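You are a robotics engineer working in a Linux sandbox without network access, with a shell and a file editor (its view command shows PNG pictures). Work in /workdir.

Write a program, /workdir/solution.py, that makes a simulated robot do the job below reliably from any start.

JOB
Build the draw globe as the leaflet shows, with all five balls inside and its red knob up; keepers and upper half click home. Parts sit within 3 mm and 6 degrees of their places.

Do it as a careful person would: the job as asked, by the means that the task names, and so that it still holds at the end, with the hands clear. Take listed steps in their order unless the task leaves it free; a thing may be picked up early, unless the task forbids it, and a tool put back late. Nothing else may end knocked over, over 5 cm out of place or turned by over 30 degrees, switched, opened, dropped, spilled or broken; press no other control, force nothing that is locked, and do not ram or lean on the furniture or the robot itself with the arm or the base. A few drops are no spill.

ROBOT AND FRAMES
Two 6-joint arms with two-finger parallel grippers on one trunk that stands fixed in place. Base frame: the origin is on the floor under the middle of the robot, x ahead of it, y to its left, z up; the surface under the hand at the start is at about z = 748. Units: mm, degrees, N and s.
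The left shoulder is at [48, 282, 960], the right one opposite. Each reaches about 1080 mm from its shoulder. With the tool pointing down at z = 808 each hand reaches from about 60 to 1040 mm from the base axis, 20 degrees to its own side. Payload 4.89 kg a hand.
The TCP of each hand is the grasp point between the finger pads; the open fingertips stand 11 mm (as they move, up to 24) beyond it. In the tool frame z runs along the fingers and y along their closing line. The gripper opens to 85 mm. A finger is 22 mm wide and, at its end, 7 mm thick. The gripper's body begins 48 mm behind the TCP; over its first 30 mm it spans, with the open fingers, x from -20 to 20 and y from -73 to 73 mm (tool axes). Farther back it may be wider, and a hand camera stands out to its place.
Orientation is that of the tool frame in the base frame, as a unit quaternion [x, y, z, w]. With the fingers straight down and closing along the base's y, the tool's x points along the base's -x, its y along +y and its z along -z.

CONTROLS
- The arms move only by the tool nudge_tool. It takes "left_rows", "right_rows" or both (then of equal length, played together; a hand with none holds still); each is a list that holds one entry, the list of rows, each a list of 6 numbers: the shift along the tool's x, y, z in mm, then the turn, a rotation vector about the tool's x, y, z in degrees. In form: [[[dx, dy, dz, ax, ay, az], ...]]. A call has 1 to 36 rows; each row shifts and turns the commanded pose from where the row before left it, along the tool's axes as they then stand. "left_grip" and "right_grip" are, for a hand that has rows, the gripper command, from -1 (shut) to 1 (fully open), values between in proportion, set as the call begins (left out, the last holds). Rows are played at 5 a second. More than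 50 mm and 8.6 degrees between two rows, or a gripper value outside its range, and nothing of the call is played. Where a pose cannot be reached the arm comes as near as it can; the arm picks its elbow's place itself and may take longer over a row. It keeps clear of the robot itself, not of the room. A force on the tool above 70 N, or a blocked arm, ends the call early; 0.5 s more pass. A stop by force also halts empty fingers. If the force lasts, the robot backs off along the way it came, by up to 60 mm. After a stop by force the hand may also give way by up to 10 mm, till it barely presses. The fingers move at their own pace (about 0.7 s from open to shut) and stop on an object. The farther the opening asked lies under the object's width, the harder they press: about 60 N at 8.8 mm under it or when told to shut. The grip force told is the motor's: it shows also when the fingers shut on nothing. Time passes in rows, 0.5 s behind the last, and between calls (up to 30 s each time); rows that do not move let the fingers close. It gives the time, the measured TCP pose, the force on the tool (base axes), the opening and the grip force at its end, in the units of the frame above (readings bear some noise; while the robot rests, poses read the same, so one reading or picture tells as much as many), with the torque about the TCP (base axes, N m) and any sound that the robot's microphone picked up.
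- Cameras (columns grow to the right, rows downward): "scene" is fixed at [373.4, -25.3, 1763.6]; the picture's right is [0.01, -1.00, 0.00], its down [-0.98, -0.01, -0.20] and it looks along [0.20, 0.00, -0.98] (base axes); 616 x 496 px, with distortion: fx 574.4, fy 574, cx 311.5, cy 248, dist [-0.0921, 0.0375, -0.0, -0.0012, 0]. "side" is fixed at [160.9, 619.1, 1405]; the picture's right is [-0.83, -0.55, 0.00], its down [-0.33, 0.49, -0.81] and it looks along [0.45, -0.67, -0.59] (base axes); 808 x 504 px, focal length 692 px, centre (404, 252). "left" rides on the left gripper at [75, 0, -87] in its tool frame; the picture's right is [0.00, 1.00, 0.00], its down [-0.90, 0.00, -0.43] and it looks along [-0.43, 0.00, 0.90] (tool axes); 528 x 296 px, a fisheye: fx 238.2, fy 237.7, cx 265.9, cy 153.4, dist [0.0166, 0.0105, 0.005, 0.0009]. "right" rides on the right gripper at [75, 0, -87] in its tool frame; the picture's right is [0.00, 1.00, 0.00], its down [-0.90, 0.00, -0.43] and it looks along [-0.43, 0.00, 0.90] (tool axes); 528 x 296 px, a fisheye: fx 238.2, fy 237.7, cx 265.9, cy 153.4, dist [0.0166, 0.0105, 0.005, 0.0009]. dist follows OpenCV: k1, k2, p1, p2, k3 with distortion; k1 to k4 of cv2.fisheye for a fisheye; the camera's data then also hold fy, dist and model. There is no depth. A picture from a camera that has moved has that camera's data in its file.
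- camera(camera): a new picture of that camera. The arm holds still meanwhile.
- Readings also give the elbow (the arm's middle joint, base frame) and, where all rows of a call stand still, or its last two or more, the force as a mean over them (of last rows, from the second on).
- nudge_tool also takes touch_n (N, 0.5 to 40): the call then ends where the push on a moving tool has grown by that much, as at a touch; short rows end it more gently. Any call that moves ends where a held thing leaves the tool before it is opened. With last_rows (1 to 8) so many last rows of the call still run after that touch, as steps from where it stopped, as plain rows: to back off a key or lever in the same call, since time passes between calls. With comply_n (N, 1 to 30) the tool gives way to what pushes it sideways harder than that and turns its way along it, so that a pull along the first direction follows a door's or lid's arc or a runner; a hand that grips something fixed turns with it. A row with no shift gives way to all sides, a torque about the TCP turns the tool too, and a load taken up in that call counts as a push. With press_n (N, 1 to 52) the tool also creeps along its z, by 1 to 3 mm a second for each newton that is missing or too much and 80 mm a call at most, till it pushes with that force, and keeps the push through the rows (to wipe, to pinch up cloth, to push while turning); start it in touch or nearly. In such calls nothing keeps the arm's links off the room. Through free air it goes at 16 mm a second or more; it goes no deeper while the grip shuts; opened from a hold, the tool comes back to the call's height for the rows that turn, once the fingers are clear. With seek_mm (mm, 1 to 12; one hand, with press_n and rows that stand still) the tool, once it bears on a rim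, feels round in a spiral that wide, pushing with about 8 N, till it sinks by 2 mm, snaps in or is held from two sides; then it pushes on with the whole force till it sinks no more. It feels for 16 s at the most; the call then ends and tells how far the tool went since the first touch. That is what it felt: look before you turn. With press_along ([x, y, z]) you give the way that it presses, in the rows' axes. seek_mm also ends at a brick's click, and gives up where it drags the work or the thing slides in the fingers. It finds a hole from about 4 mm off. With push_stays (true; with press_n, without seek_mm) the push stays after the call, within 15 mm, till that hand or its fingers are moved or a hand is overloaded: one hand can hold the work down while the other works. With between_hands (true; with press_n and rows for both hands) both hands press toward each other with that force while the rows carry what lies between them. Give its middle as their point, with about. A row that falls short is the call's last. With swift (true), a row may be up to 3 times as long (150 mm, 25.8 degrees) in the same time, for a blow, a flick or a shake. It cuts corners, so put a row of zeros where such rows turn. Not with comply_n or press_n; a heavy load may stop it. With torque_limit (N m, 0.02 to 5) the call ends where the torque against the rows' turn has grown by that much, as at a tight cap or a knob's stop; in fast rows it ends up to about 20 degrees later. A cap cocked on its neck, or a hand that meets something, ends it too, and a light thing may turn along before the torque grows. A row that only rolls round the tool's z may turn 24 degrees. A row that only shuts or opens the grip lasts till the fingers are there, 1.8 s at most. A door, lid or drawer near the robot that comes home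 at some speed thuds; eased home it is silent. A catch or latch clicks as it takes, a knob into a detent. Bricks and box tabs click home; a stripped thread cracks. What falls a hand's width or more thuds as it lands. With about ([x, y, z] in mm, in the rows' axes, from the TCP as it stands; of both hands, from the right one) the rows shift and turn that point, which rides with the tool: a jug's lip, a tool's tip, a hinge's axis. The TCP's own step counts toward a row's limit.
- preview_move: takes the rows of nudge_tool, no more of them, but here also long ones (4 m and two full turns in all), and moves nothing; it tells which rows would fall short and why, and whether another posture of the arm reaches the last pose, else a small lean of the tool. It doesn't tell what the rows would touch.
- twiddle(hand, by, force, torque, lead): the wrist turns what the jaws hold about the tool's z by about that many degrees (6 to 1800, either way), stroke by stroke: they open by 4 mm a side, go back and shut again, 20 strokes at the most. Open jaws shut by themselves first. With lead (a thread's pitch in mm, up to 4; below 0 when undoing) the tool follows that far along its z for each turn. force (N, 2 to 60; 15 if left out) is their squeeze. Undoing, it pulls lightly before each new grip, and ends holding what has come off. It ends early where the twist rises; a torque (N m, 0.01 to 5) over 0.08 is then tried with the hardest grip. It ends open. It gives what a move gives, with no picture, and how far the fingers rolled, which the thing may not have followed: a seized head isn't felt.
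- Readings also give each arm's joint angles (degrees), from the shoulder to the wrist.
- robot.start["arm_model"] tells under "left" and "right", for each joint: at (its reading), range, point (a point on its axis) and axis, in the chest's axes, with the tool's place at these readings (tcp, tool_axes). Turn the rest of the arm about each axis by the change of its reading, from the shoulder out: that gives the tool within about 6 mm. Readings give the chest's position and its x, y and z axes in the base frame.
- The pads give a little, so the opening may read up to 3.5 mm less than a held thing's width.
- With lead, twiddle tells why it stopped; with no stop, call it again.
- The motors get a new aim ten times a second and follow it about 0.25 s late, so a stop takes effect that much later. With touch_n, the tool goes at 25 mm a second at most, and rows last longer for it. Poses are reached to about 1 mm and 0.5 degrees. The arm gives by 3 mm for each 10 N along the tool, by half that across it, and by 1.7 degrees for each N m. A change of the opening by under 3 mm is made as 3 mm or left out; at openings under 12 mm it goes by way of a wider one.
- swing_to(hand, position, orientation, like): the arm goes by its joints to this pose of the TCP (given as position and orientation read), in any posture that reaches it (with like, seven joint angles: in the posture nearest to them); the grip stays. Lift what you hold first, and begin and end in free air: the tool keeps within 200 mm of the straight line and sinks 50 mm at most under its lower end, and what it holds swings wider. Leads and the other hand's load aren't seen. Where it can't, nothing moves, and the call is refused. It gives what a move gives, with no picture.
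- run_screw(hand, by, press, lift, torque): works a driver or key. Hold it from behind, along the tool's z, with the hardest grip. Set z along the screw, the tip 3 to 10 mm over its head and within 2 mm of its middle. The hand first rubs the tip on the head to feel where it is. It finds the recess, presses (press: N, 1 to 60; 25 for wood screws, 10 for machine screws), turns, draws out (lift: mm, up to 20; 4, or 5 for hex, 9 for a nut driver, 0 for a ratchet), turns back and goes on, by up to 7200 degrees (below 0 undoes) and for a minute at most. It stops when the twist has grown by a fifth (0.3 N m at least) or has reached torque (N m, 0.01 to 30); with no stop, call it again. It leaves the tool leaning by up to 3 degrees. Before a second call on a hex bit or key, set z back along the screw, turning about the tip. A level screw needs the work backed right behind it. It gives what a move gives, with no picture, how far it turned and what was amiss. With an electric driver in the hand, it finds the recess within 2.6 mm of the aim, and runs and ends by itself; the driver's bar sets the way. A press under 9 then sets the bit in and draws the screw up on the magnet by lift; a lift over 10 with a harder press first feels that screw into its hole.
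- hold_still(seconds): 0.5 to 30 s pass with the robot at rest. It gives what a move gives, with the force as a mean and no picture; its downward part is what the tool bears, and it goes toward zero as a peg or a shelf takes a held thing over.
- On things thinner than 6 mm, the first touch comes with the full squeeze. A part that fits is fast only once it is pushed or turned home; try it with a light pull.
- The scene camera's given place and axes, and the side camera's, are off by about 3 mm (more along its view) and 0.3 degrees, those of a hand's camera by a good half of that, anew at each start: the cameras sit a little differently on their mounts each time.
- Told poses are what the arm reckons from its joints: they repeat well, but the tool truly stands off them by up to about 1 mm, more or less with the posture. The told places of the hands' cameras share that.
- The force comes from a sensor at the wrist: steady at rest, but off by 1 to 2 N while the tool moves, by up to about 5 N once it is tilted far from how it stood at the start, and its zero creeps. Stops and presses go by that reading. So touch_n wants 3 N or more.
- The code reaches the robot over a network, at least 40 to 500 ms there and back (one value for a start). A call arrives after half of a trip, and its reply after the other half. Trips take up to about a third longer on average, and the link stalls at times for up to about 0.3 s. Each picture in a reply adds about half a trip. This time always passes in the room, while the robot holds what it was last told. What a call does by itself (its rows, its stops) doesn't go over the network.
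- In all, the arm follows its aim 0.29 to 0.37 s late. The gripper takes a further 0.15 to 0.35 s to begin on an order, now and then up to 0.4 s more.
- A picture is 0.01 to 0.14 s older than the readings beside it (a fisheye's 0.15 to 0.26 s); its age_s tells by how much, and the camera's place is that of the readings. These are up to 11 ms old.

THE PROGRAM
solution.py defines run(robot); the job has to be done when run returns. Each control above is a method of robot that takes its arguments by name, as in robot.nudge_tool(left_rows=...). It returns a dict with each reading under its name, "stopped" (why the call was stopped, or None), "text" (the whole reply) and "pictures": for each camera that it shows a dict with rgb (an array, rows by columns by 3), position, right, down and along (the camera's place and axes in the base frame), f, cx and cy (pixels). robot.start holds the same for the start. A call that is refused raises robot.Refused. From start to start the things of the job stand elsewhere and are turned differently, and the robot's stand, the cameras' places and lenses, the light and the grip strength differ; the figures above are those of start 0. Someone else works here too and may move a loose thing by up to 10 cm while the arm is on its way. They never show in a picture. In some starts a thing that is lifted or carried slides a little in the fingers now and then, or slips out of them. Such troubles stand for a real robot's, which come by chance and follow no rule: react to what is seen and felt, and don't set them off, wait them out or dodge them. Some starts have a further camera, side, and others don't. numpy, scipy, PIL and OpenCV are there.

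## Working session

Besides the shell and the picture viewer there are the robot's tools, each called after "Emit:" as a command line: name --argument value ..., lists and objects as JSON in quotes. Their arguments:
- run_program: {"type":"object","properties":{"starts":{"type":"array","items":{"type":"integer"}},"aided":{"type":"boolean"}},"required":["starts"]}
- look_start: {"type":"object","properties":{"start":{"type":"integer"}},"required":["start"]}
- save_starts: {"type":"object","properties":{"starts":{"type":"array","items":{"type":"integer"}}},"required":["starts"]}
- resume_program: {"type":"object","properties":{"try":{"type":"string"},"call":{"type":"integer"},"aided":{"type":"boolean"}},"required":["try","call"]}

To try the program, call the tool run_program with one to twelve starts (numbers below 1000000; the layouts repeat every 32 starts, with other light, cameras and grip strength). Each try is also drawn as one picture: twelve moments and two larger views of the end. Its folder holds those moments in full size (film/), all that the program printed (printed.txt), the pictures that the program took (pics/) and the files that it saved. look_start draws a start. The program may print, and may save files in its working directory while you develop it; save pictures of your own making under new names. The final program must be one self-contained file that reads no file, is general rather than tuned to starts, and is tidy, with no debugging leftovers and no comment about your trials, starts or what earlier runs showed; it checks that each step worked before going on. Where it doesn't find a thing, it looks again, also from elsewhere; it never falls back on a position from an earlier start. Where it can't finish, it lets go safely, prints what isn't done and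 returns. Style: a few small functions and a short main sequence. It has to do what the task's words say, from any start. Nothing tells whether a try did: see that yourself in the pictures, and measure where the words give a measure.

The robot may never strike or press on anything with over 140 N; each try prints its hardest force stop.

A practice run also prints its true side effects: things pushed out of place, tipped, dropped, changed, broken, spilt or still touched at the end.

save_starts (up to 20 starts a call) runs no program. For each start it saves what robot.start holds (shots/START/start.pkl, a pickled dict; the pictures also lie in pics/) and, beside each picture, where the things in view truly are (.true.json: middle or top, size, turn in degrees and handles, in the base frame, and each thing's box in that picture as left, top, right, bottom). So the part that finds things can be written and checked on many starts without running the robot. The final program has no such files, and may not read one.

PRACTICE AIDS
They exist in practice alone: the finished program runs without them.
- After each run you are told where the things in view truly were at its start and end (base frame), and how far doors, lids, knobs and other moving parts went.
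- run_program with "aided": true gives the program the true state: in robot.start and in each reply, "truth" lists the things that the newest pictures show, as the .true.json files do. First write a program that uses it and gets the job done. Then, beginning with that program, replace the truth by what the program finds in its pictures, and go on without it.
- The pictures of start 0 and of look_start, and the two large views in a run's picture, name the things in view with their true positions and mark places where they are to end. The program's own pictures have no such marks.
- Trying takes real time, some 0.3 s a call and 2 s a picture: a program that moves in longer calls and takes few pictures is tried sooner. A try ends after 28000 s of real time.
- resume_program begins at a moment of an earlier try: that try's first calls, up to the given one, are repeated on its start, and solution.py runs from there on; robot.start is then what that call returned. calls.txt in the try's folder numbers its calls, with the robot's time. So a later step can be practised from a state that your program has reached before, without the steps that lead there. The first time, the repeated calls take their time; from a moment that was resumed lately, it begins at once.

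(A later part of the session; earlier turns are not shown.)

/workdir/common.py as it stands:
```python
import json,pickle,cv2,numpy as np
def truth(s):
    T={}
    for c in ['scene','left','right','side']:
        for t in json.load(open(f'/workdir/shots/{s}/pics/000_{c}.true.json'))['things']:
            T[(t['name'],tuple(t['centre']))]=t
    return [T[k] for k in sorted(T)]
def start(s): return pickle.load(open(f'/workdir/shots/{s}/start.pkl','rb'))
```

View /workdir/v/a.jpg

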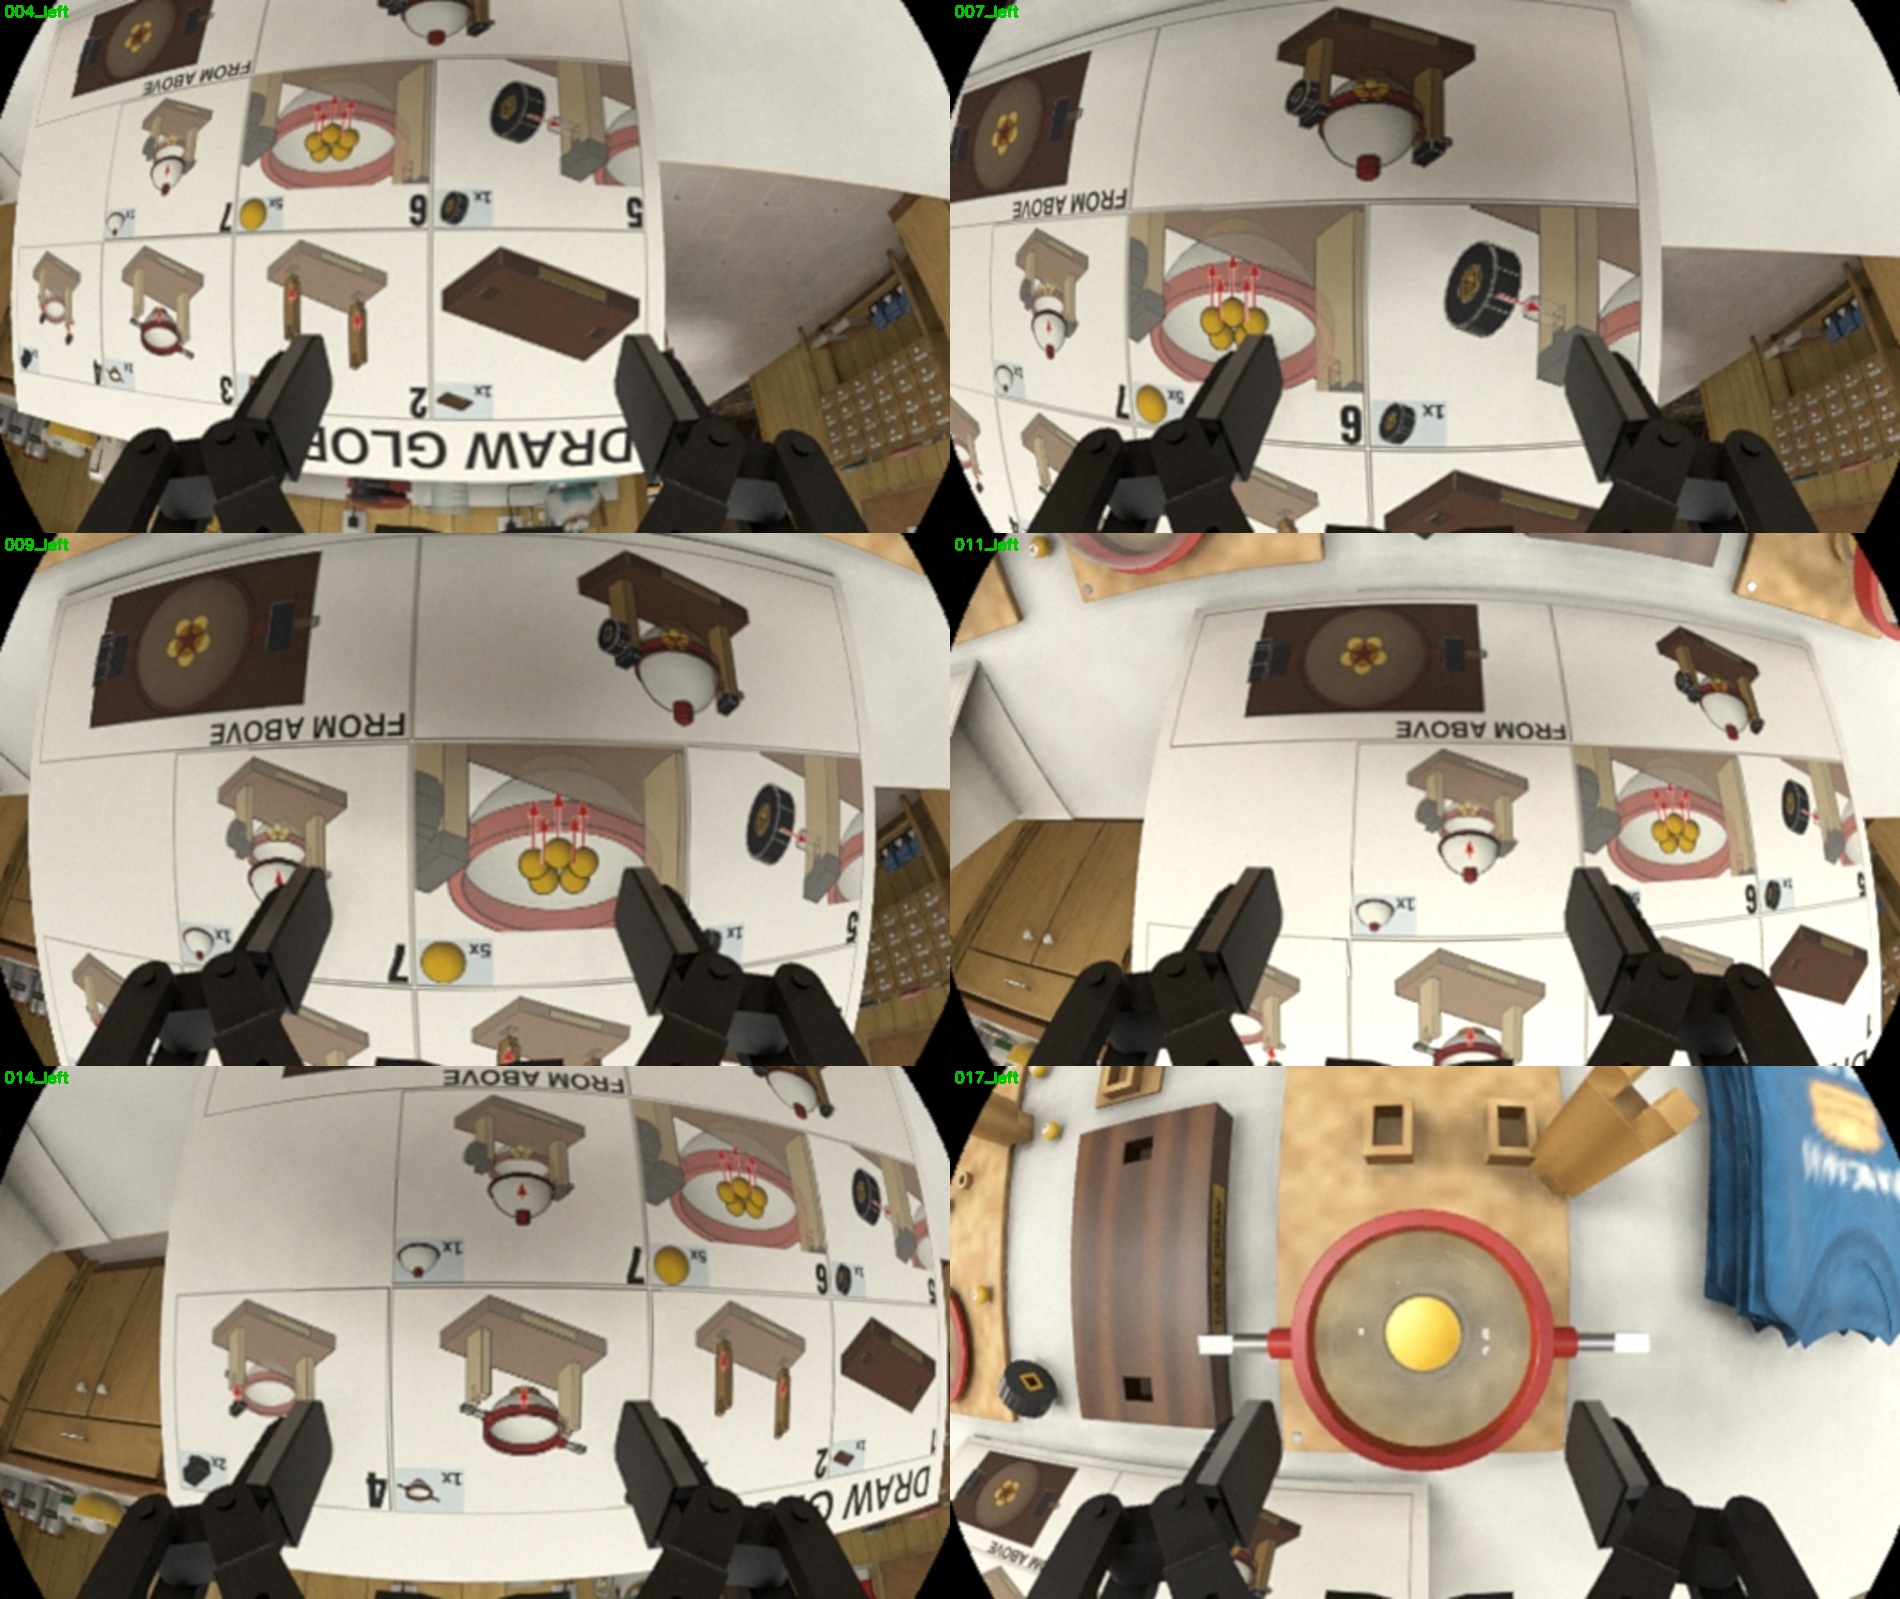

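View /workdir/v/b.jpg

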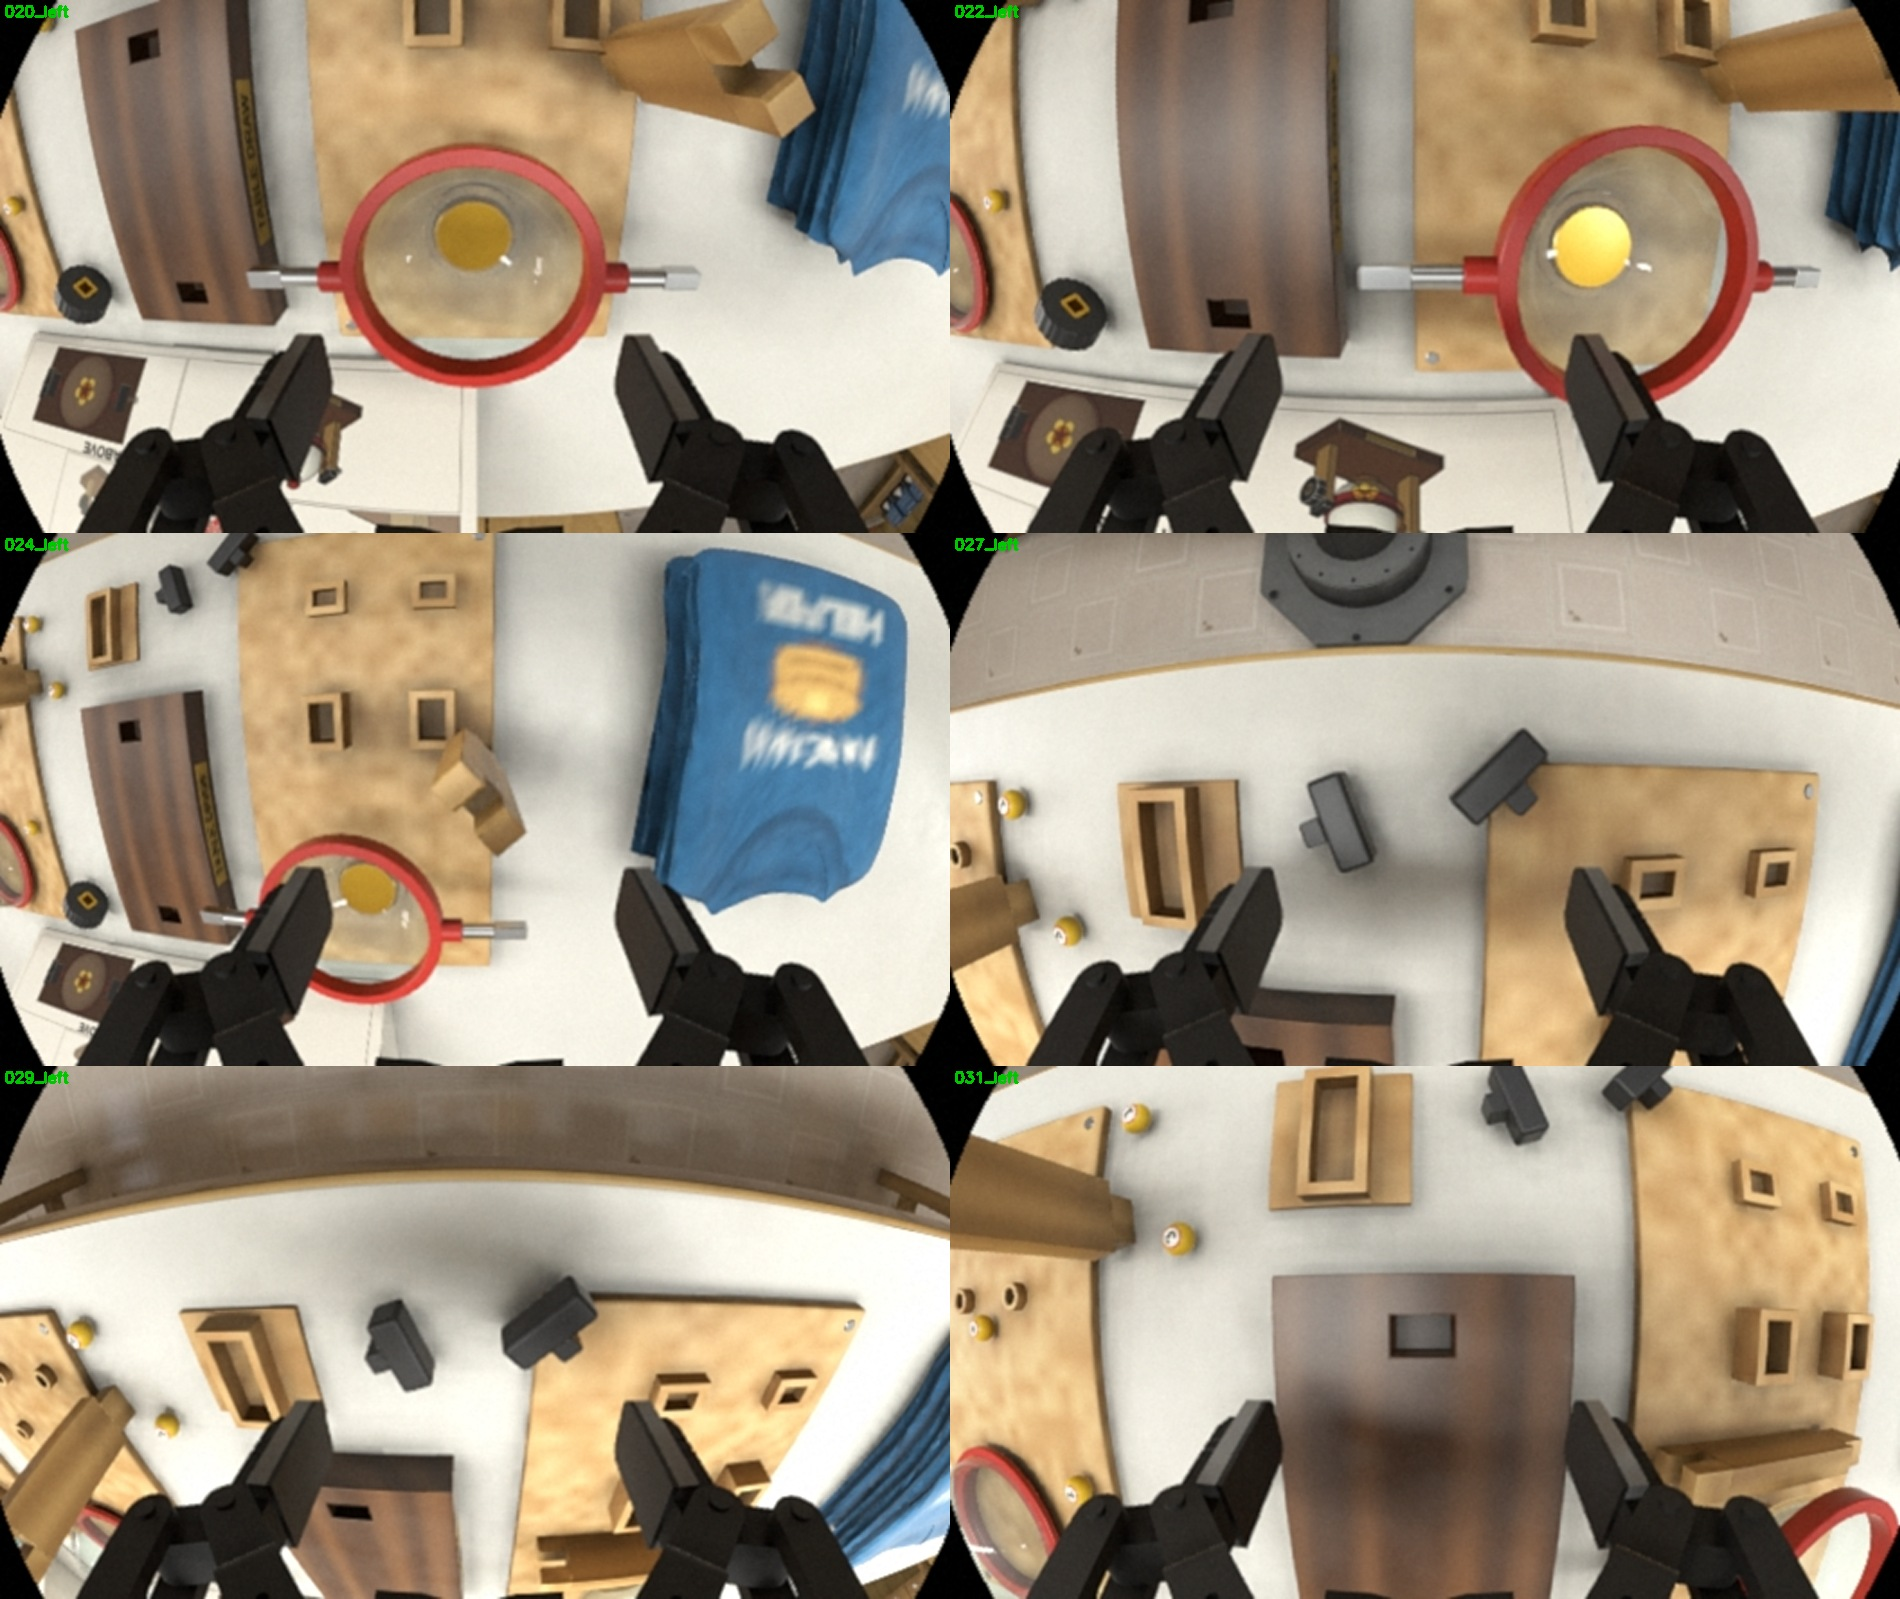

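View /workdir/v/c.jpg

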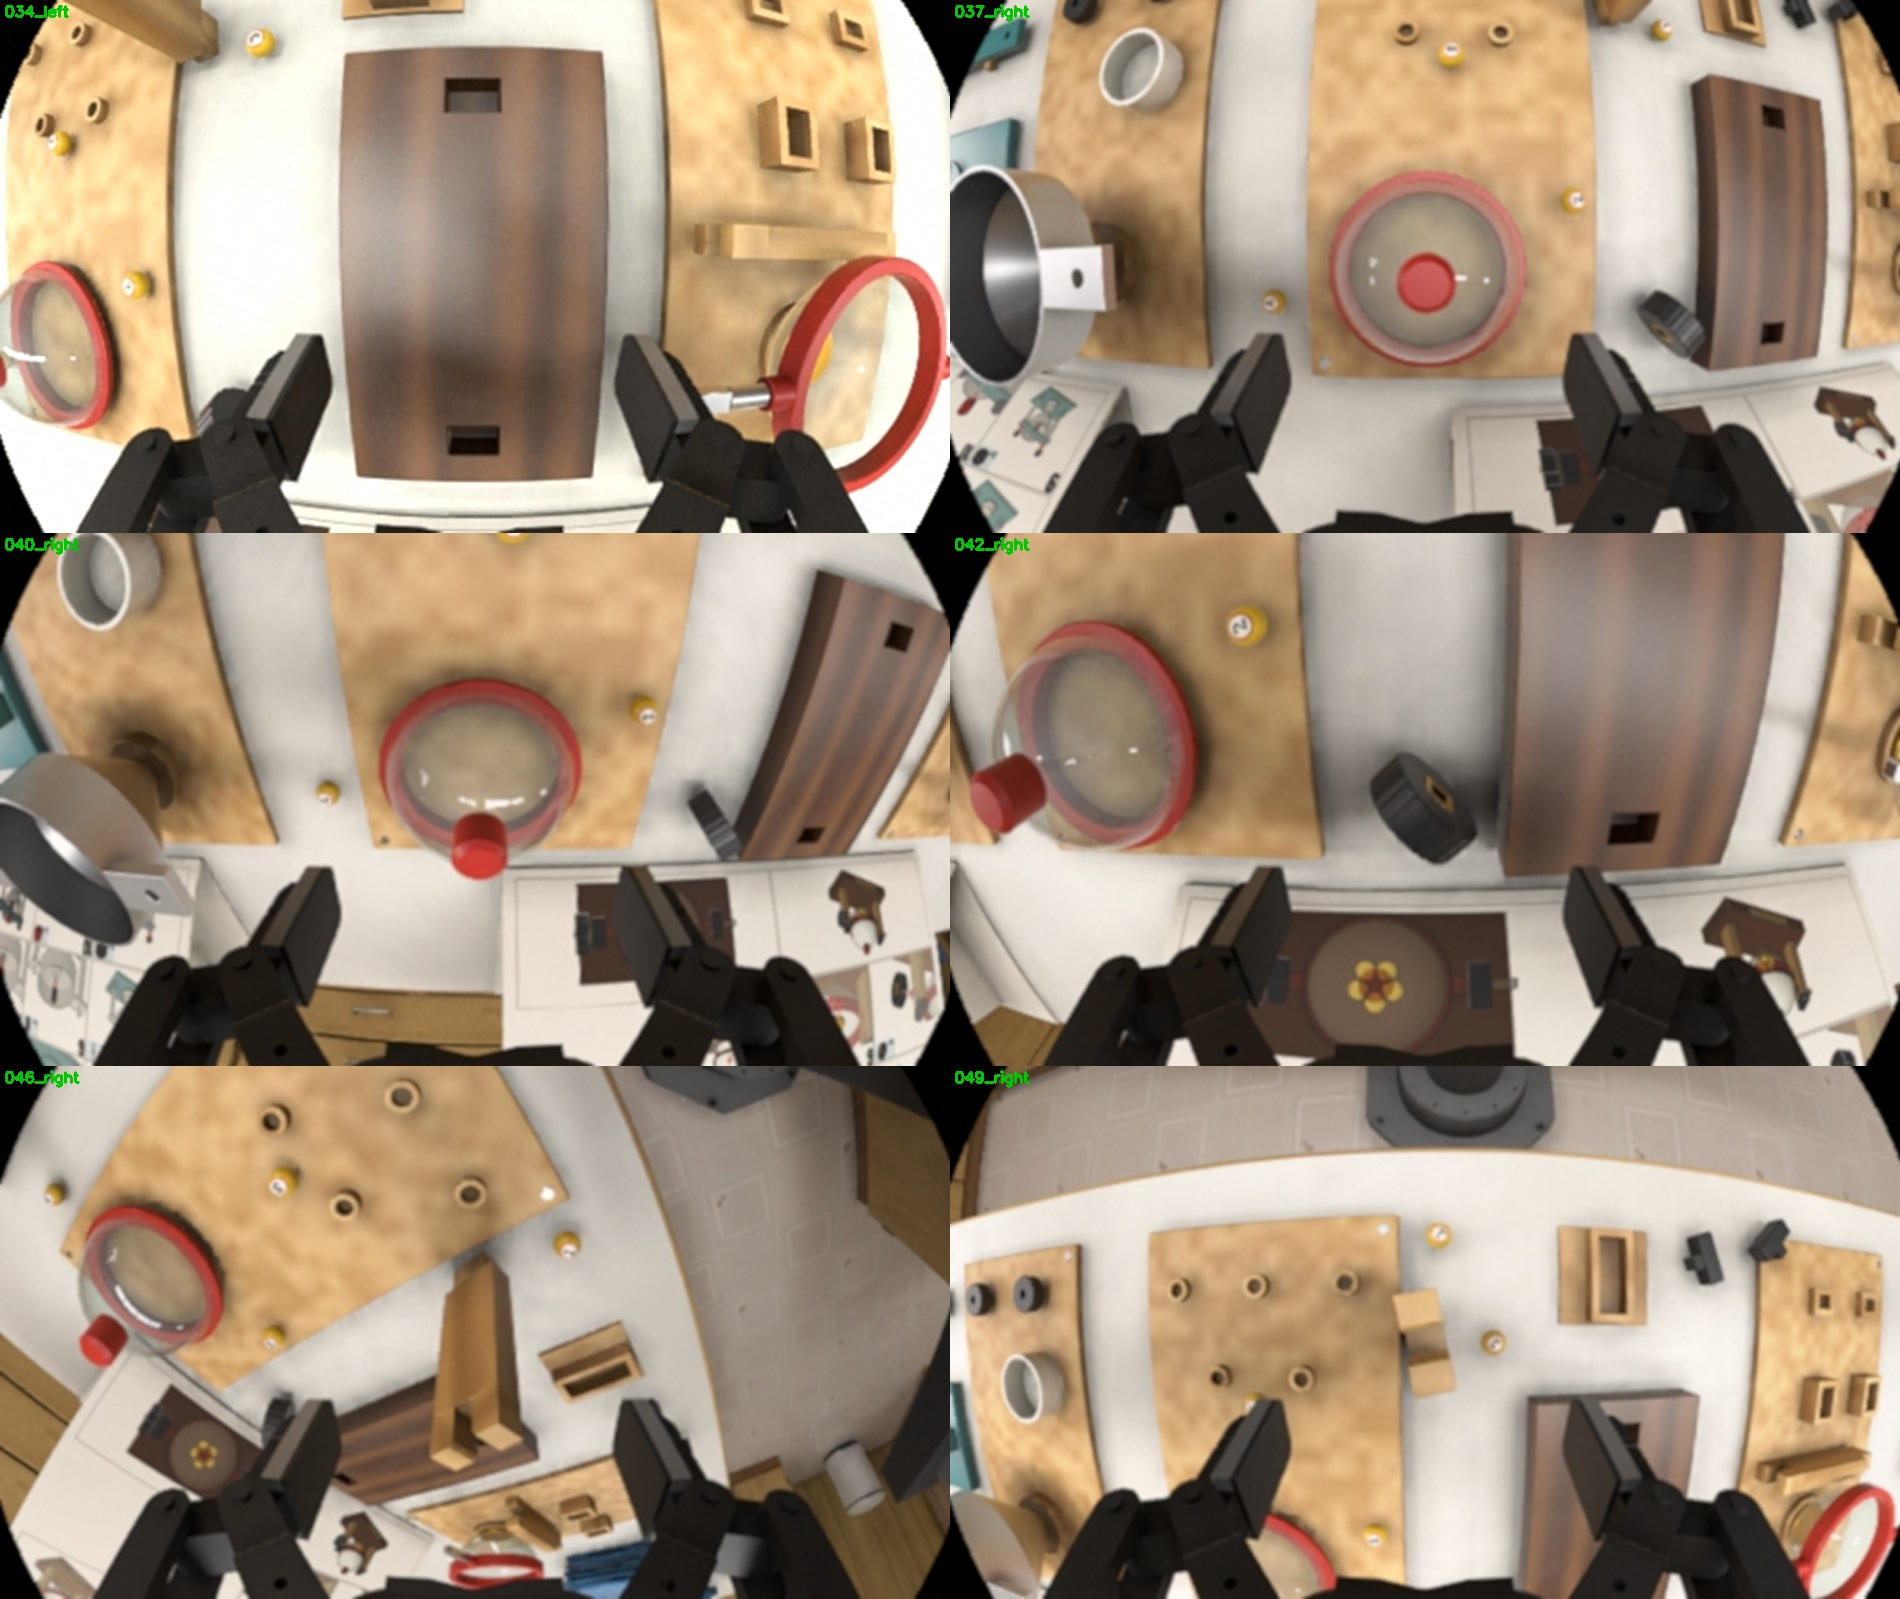

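```bash
cd /workdir; python3 - <<'E'
from common import *
from scipy.spatial.transform import Rotation as Rot
for s in range(32):
    st=start(s); o=[]
    for h in('left','right'):
        p=st['pictures'][h]; R=Rot.from_quat(st[h+'_orientation']).as_matrix()
        o.append((np.round(R.T@(p['position']-st[h+'_position']),0).tolist(),np.round(R.T@p['along'],2).tolist(),p['rgb'].shape[:2],p['f'],p['cx'],p.get('model')))
    if s<8 or s in(14,16):print(s,*o,st['left_orientation'])
    else: print(s,o[0][0],o[0][2:4],o[1][0],list(st['pictures']))
E
python3 -c "
import cv2; im=cv2.imread('/workdir/runs/003_start0/film.png'); print(im.shape)"; ls runs/003_start0/film
```

```text
0 ([75.0, 1.0, -87.0], [-0.43, -0.0, 0.9], (296, 528), 238.2, 265.9, 'fisheye') ([74.0, 0.0, -88.0], [-0.43, 0.0, 0.9], (296, 528), 238.2, 265.9, 'fisheye') [0.0, 1.0, 0.0, 0.0]
1 ([76.0, -1.0, -86.0], [-0.43, -0.0, 0.9], (296, 528), 238.2, 265.9, 'fisheye') ([75.0, 1.0, -88.0], [-0.43, -0.0, 0.9], (296, 528), 238.2, 265.9, 'fisheye') [0.001, 1.0, 0.0, 0.001]
2 ([76.0, -1.0, -86.0], [-0.43, -0.0, 0.9], (296, 528), 238.2, 265.9, 'fisheye') ([76.0, 2.0, -88.0], [-0.43, -0.0, 0.9], (296, 528), 238.2, 265.9, 'fisheye') [0.0, 1.0, 0.0, 0.001]
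3 ([74.0, -0.0, -86.0], [-0.43, -0.0, 0.9], (296, 528), 238.2, 265.9, 'fisheye') ([76.0, -1.0, -88.0], [-0.43, -0.0, 0.9], (296, 528), 238.2, 265.9, 'fisheye') [0.0, 1.0, 0.0, 0.001]
4 ([74.0, -0.0, -86.0], [-0.43, 0.0, 0.9], (296, 528), 238.2, 265.9, 'fisheye') ([75.0, -2.0, -88.0], [-0.43, 0.0, 0.9], (296, 528), 238.2, 265.9, 'fisheye') [0.0, 1.0, 0.0, 0.001]
5 ([76.0, -1.0, -86.0], [-0.43, 0.0, 0.9], (296, 528), 238.2, 265.9, 'fisheye') ([76.0, 2.0, -88.0], [-0.43, 0.0, 0.9], (296, 528), 238.2, 265.9, 'fisheye') [0.0, 1.0, 0.0, 0.0]
6 ([74.0, -1.0, -86.0], [-0.43, 0.0, 0.9], (296, 528), 238.2, 265.9, 'fisheye') ([76.0, -1.0, -88.0], [-0.43, 0.0, 0.9], (296, 528), 238.2, 265.9, 'fisheye') [0.0, 1.0, 0.0, 0.0]
7 ([76.0, 0.0, -87.0], [-0.43, 0.0, 0.9], (296, 528), 238.2, 265.9, 'fisheye') ([75.0, 1.0, -87.0], [-0.43, 0.0, 0.9], (296, 528), 238.2, 265.9, 'fisheye') [0.0, 1.0, 0.0, 0.0]
8 [76.0, -0.0, -87.0] ((296, 528), 238.2) [75.0, 1.0, -88.0] ['scene', 'right', 'left', 'side']
9 [74.0, 0.0, -87.0] ((296, 528), 238.2) [75.0, -1.0, -88.0] ['scene', 'right', 'left', 'side']
10 [76.0, 1.0, -86.0] ((296, 528), 238.2) [74.0, 1.0, -88.0] ['scene', 'right', 'left', 'side']
11 [74.0, -1.0, -86.0] ((296, 528), 238.2) [76.0, -0.0, -88.0] ['scene', 'right', 'left', 'side']
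12 [75.0, -0.0, -87.0] ((296, 528), 238.2) [76.0, 0.0, -87.0] ['scene', 'right', 'left', 'side']
13 [74.0, -1.0, -87.0] ((296, 528), 238.2) [76.0, -1.0, -88.0] ['scene', 'right', 'left', 'side']
14 ([76.0, 0.0, -87.0], [-0.43, -0.0, 0.9], (296, 528), 238.2, 265.9, 'fisheye') ([74.0, 1.0, -88.0], [-0.43, -0.0, 0.9], (296, 528), 238.2, 265.9, 'fisheye') [0.0, 1.0, 0.0, 0.0]
15 [75.0, -1.0, -87.0] ((296, 528), 238.2) [76.0, 0.0, -88.0] ['scene', 'right', 'left', 'side']
16 ([76.0, -1.0, -87.0], [-0.43, -0.0, 0.9], (296, 528), 238.2, 265.9, 'fisheye') ([75.0, 2.0, -88.0], [-0.43, -0.0, 0.9], (296, 528), 238.2, 265.9, 'fisheye') [0.0, 1.0, 0.0, 0.0]
17 [76.0, -1.0, -86.0] ((296, 528), 238.2) [76.0, 1.0, -87.0] ['scene', 'right', 'left', 'side']
18 [75.0, -1.0, -87.0] ((296, 528), 238.2) [76.0, 1.0, -88.0] ['scene', 'right', 'left', 'side']
19 [74.0, -1.0, -87.0] ((296, 528), 238.2) [76.0, -1.0, -88.0] ['scene', 'right', 'left', 'side']
20 [75.0, 1.0, -87.0] ((296, 528), 238.2) [74.0, 1.0, -88.0] ['scene', 'right', 'left', 'side']
21 [75.0, 1.0, -87.0] ((296, 528), 238.2) [74.0, 0.0, -88.0] ['scene', 'right', 'left', 'side']
22 [74.0, 1.0, -87.0] ((296, 528), 238.2) [75.0, -1.0, -88.0] ['scene', 'right', 'left', 'side']
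23 [76.0, -0.0, -87.0] ((296, 528), 238.2) [76.0, 1.0, -87.0] ['scene', 'right', 'left', 'side']
24 [76.0, 1.0, -87.0] ((296, 528), 238.2) [74.0, 1.0, -87.0] ['scene', 'right', 'left', 'side']
25 [74.0, 1.0, -86.0] ((296, 528), 238.2) [74.0, -1.0, -88.0] ['scene', 'right', 'left', 'side']
26 [74.0, -1.0, -87.0] ((296, 528), 238.2) [76.0, -1.0, -88.0] ['scene', 'right', 'left', 'side']
27 [75.0, 1.0, -87.0] ((296, 528), 238.2) [74.0, -1.0, -87.0] ['scene', 'right', 'left', 'side']
28 [74.0, -1.0, -87.0] ((296, 528), 238.2) [76.0, -1.0, -87.0] ['scene', 'right', 'left', 'side']
29 [76.0, 1.0, -87.0] ((296, 528), 238.2) [75.0, 1.0, -88.0] ['scene', 'right', 'left', 'side']
30 [75.0, 1.0, -87.0] ((296, 528), 238.2) [74.0, -0.0, -88.0] ['scene', 'right', 'left', 'side']
31 [76.0, -1.0, -87.0] ((296, 528), 238.2) [76.0, 1.0, -88.0] ['scene', 'right', 'left', 'side']
(1000, 1280, 3)
00_0s.png
01_5s.png
02_11s.png
03_17s.png
04_23s.png
05_28s.png
06_28s.png
07_33s.png
08_39s.png
09_45s.png
10_45s.png
11_45s.png
```

View /workdir/runs/003_start0/film.png

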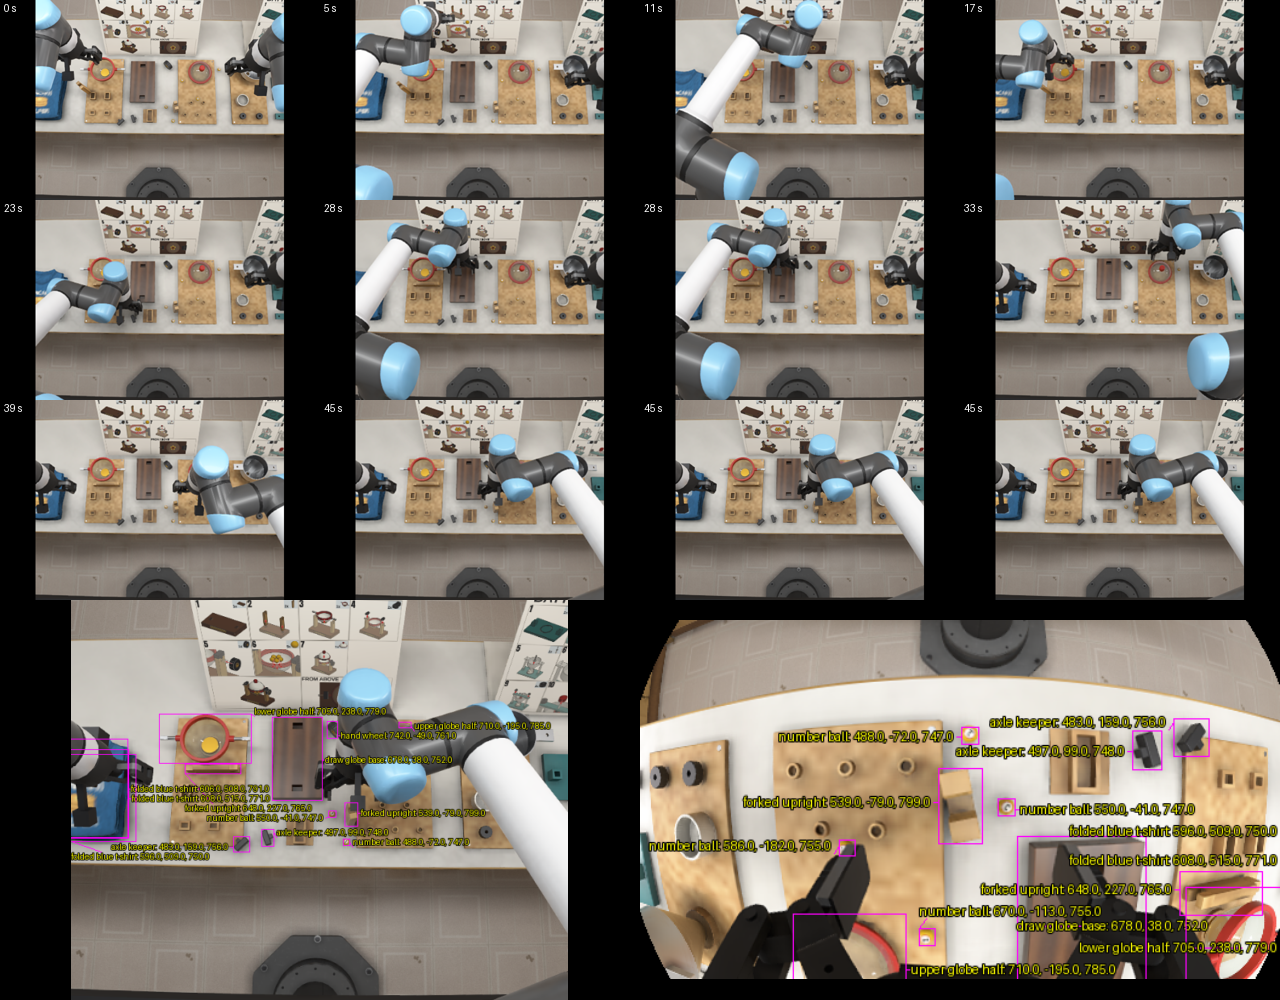

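```bash
cd /workdir; python3 - <<'E'
from common import *
from scipy.spatial.transform import Rotation as Rot
for h in('left','right'):
  ref=None
  for s in range(12):
    st=start(s); p=st['pictures'][h]; R=Rot.from_quat(st[h+'_orientation']).as_matrix()
    g=np.minimum(p['rgb'].astype(np.float32).mean(2),130)
    def edge(a):
        a=cv2.GaussianBlur(a,(0,0),1.0); return a
    g=edge(g)
    if ref is None: ref=g
    o=[]
    for (x0,x1) in((150,200),(330,380)):
        t=ref[178:235,x0:x1]; m=cv2.matchTemplate(g[168:245,x0-10:x1+10],t,cv2.TM_CCOEFF_NORMED)
        m=cv2.resize(m,None,fx=10,fy=10,interpolation=cv2.INTER_CUBIC); y,x=np.unravel_index(m.argmax(),m.shape); o.append((round(x/10-10.45,1),round(y/10-10.45,1),round(float(m.max()),2)))
    C=R.T@np.stack([p['right'],p['down'],p['along']],1)
    C0=np.array([[0,1,0],[-0.9026,0,-0.4304],[-0.4304,0,0.9026]]).T
    print(h,s,np.round(R.T@(p['position']-st[h+'_position']),1),np.round(Rot.from_matrix(C0.T@C).as_rotvec(degrees=True),2),[tuple(map(float,a)) for a in o])
E
```

```text
left 0 [ 75.1   1.1 -86.7] [ 0.01 -0.02  0.02] [(-0.1, 0.2, 1.0), (-0.2, -0.3, 1.0)]
left 1 [ 76.   -0.6 -86.5] [ 0.03 -0.02 -0.05] [(1.5, 0.8, 0.8), (4.6, 0.5, 0.99)]
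left 2 [ 76.4  -0.9 -86.4] [ 0.12 -0.06 -0.12] [(5.8, -4.6, 0.91), (0.5, -3.6, 0.99)]
left 3 [ 74.1  -0.4 -86.4] [-0.06 -0.    0.06] [(1.6, 2.6, 0.87), (1.6, 2.4, 1.0)]
left 4 [ 73.5  -0.2 -86.4] [0.08 0.05 0.12] [(7.0, -1.4, 0.95), (6.7, -3.4, 0.99)]
left 5 [ 76.2  -0.7 -86.5] [ 0.02  0.02 -0.09] [(3.5, 1.2, 0.91), (0.8, 0.5, 1.0)]
left 6 [ 74.3  -0.9 -86.5] [ 0.03  0.03 -0.09] [(0.4, -0.2, 0.88), (3.5, -0.4, 1.0)]
left 7 [ 76.    0.  -87.1] [-0.04  0.13  0.04] [(-2.2, 3.8, 0.92), (1.4, 2.6, 0.96)]
left 8 [ 75.8  -0.3 -86.8] [-0.03 -0.13 -0.06] [(3.6, 2.4, 0.96), (3.2, 2.4, 0.98)]
left 9 [ 74.2   0.5 -86.6] [ 0.03 -0.09 -0.05] [(7.6, -0.4, 0.91), (3.4, 0.2, 1.0)]
left 10 [ 76.1   1.2 -86.3] [-0.01 -0.01  0.15] [(5.4, -8.4, 0.82), (-0.5, -0.2, 0.97)]
left 11 [ 74.3  -1.2 -86.3] [-0.01  0.14  0.01] [(5.2, 0.4, 0.88), (5.8, 0.2, 0.95)]
right 0 [ 74.1   0.2 -87.7] [-0.01  0.    0.04] [(0.2, -0.2, 1.0), (-0.2, -0.2, 1.0)]
right 1 [ 75.3   1.4 -87.6] [ 0.01 -0.04  0.04] [(-2.5, 2.5, 0.74), (3.6, 2.6, 0.69)]
right 2 [ 75.6   1.5 -88. ] [ 0.11 -0.02 -0.06] [(-3.5, 8.6, 0.8), (3.6, -0.5, 0.69)]
right 3 [ 75.6  -1.1 -87.7] [-0.08 -0.02  0.08] [(-2.3, 3.6, 0.82), (5.2, 4.6, 0.82)]
right 4 [ 74.8  -1.8 -87.9] [0.08 0.04 0.06] [(-3.2, -0.5, 0.82), (2.7, 2.6, 0.88)]
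right 5 [ 75.9   1.5 -87.6] [-0.03  0.02 -0.05] [(-1.3, 5.2, 0.84), (1.8, 7.4, 0.85)]
right 6 [ 76.2  -0.8 -87.7] [ 0.07  0.01 -0.02] [(-0.4, -1.3, 0.9), (5.6, 3.6, 0.68)]
right 7 [ 75.2   0.6 -87.4] [-0.02  0.15 -0.  ] [(-2.2, 8.7, 0.79), (5.4, 4.5, 0.81)]
right 8 [ 75.4   1.  -87.6] [ 0.01 -0.07 -0.07] [(-5.4, 10.4, 0.73), (1.2, 3.8, 0.86)]
right 9 [ 74.7  -1.1 -87.6] [-0.01 -0.08 -0.11] [(-3.2, 3.5, 0.79), (-0.3, 6.6, 0.77)]
right 10 [ 73.7   1.  -87.6] [-0.03 -0.03  0.11] [(-4.5, 3.2, 0.69), (3.5, 3.8, 0.82)]
right 11 [ 76.4  -0.5 -87.5] [ 0.02  0.14 -0.01] [(-2.4, 0.6, 0.81), (5.7, 5.5, 0.7)]
```

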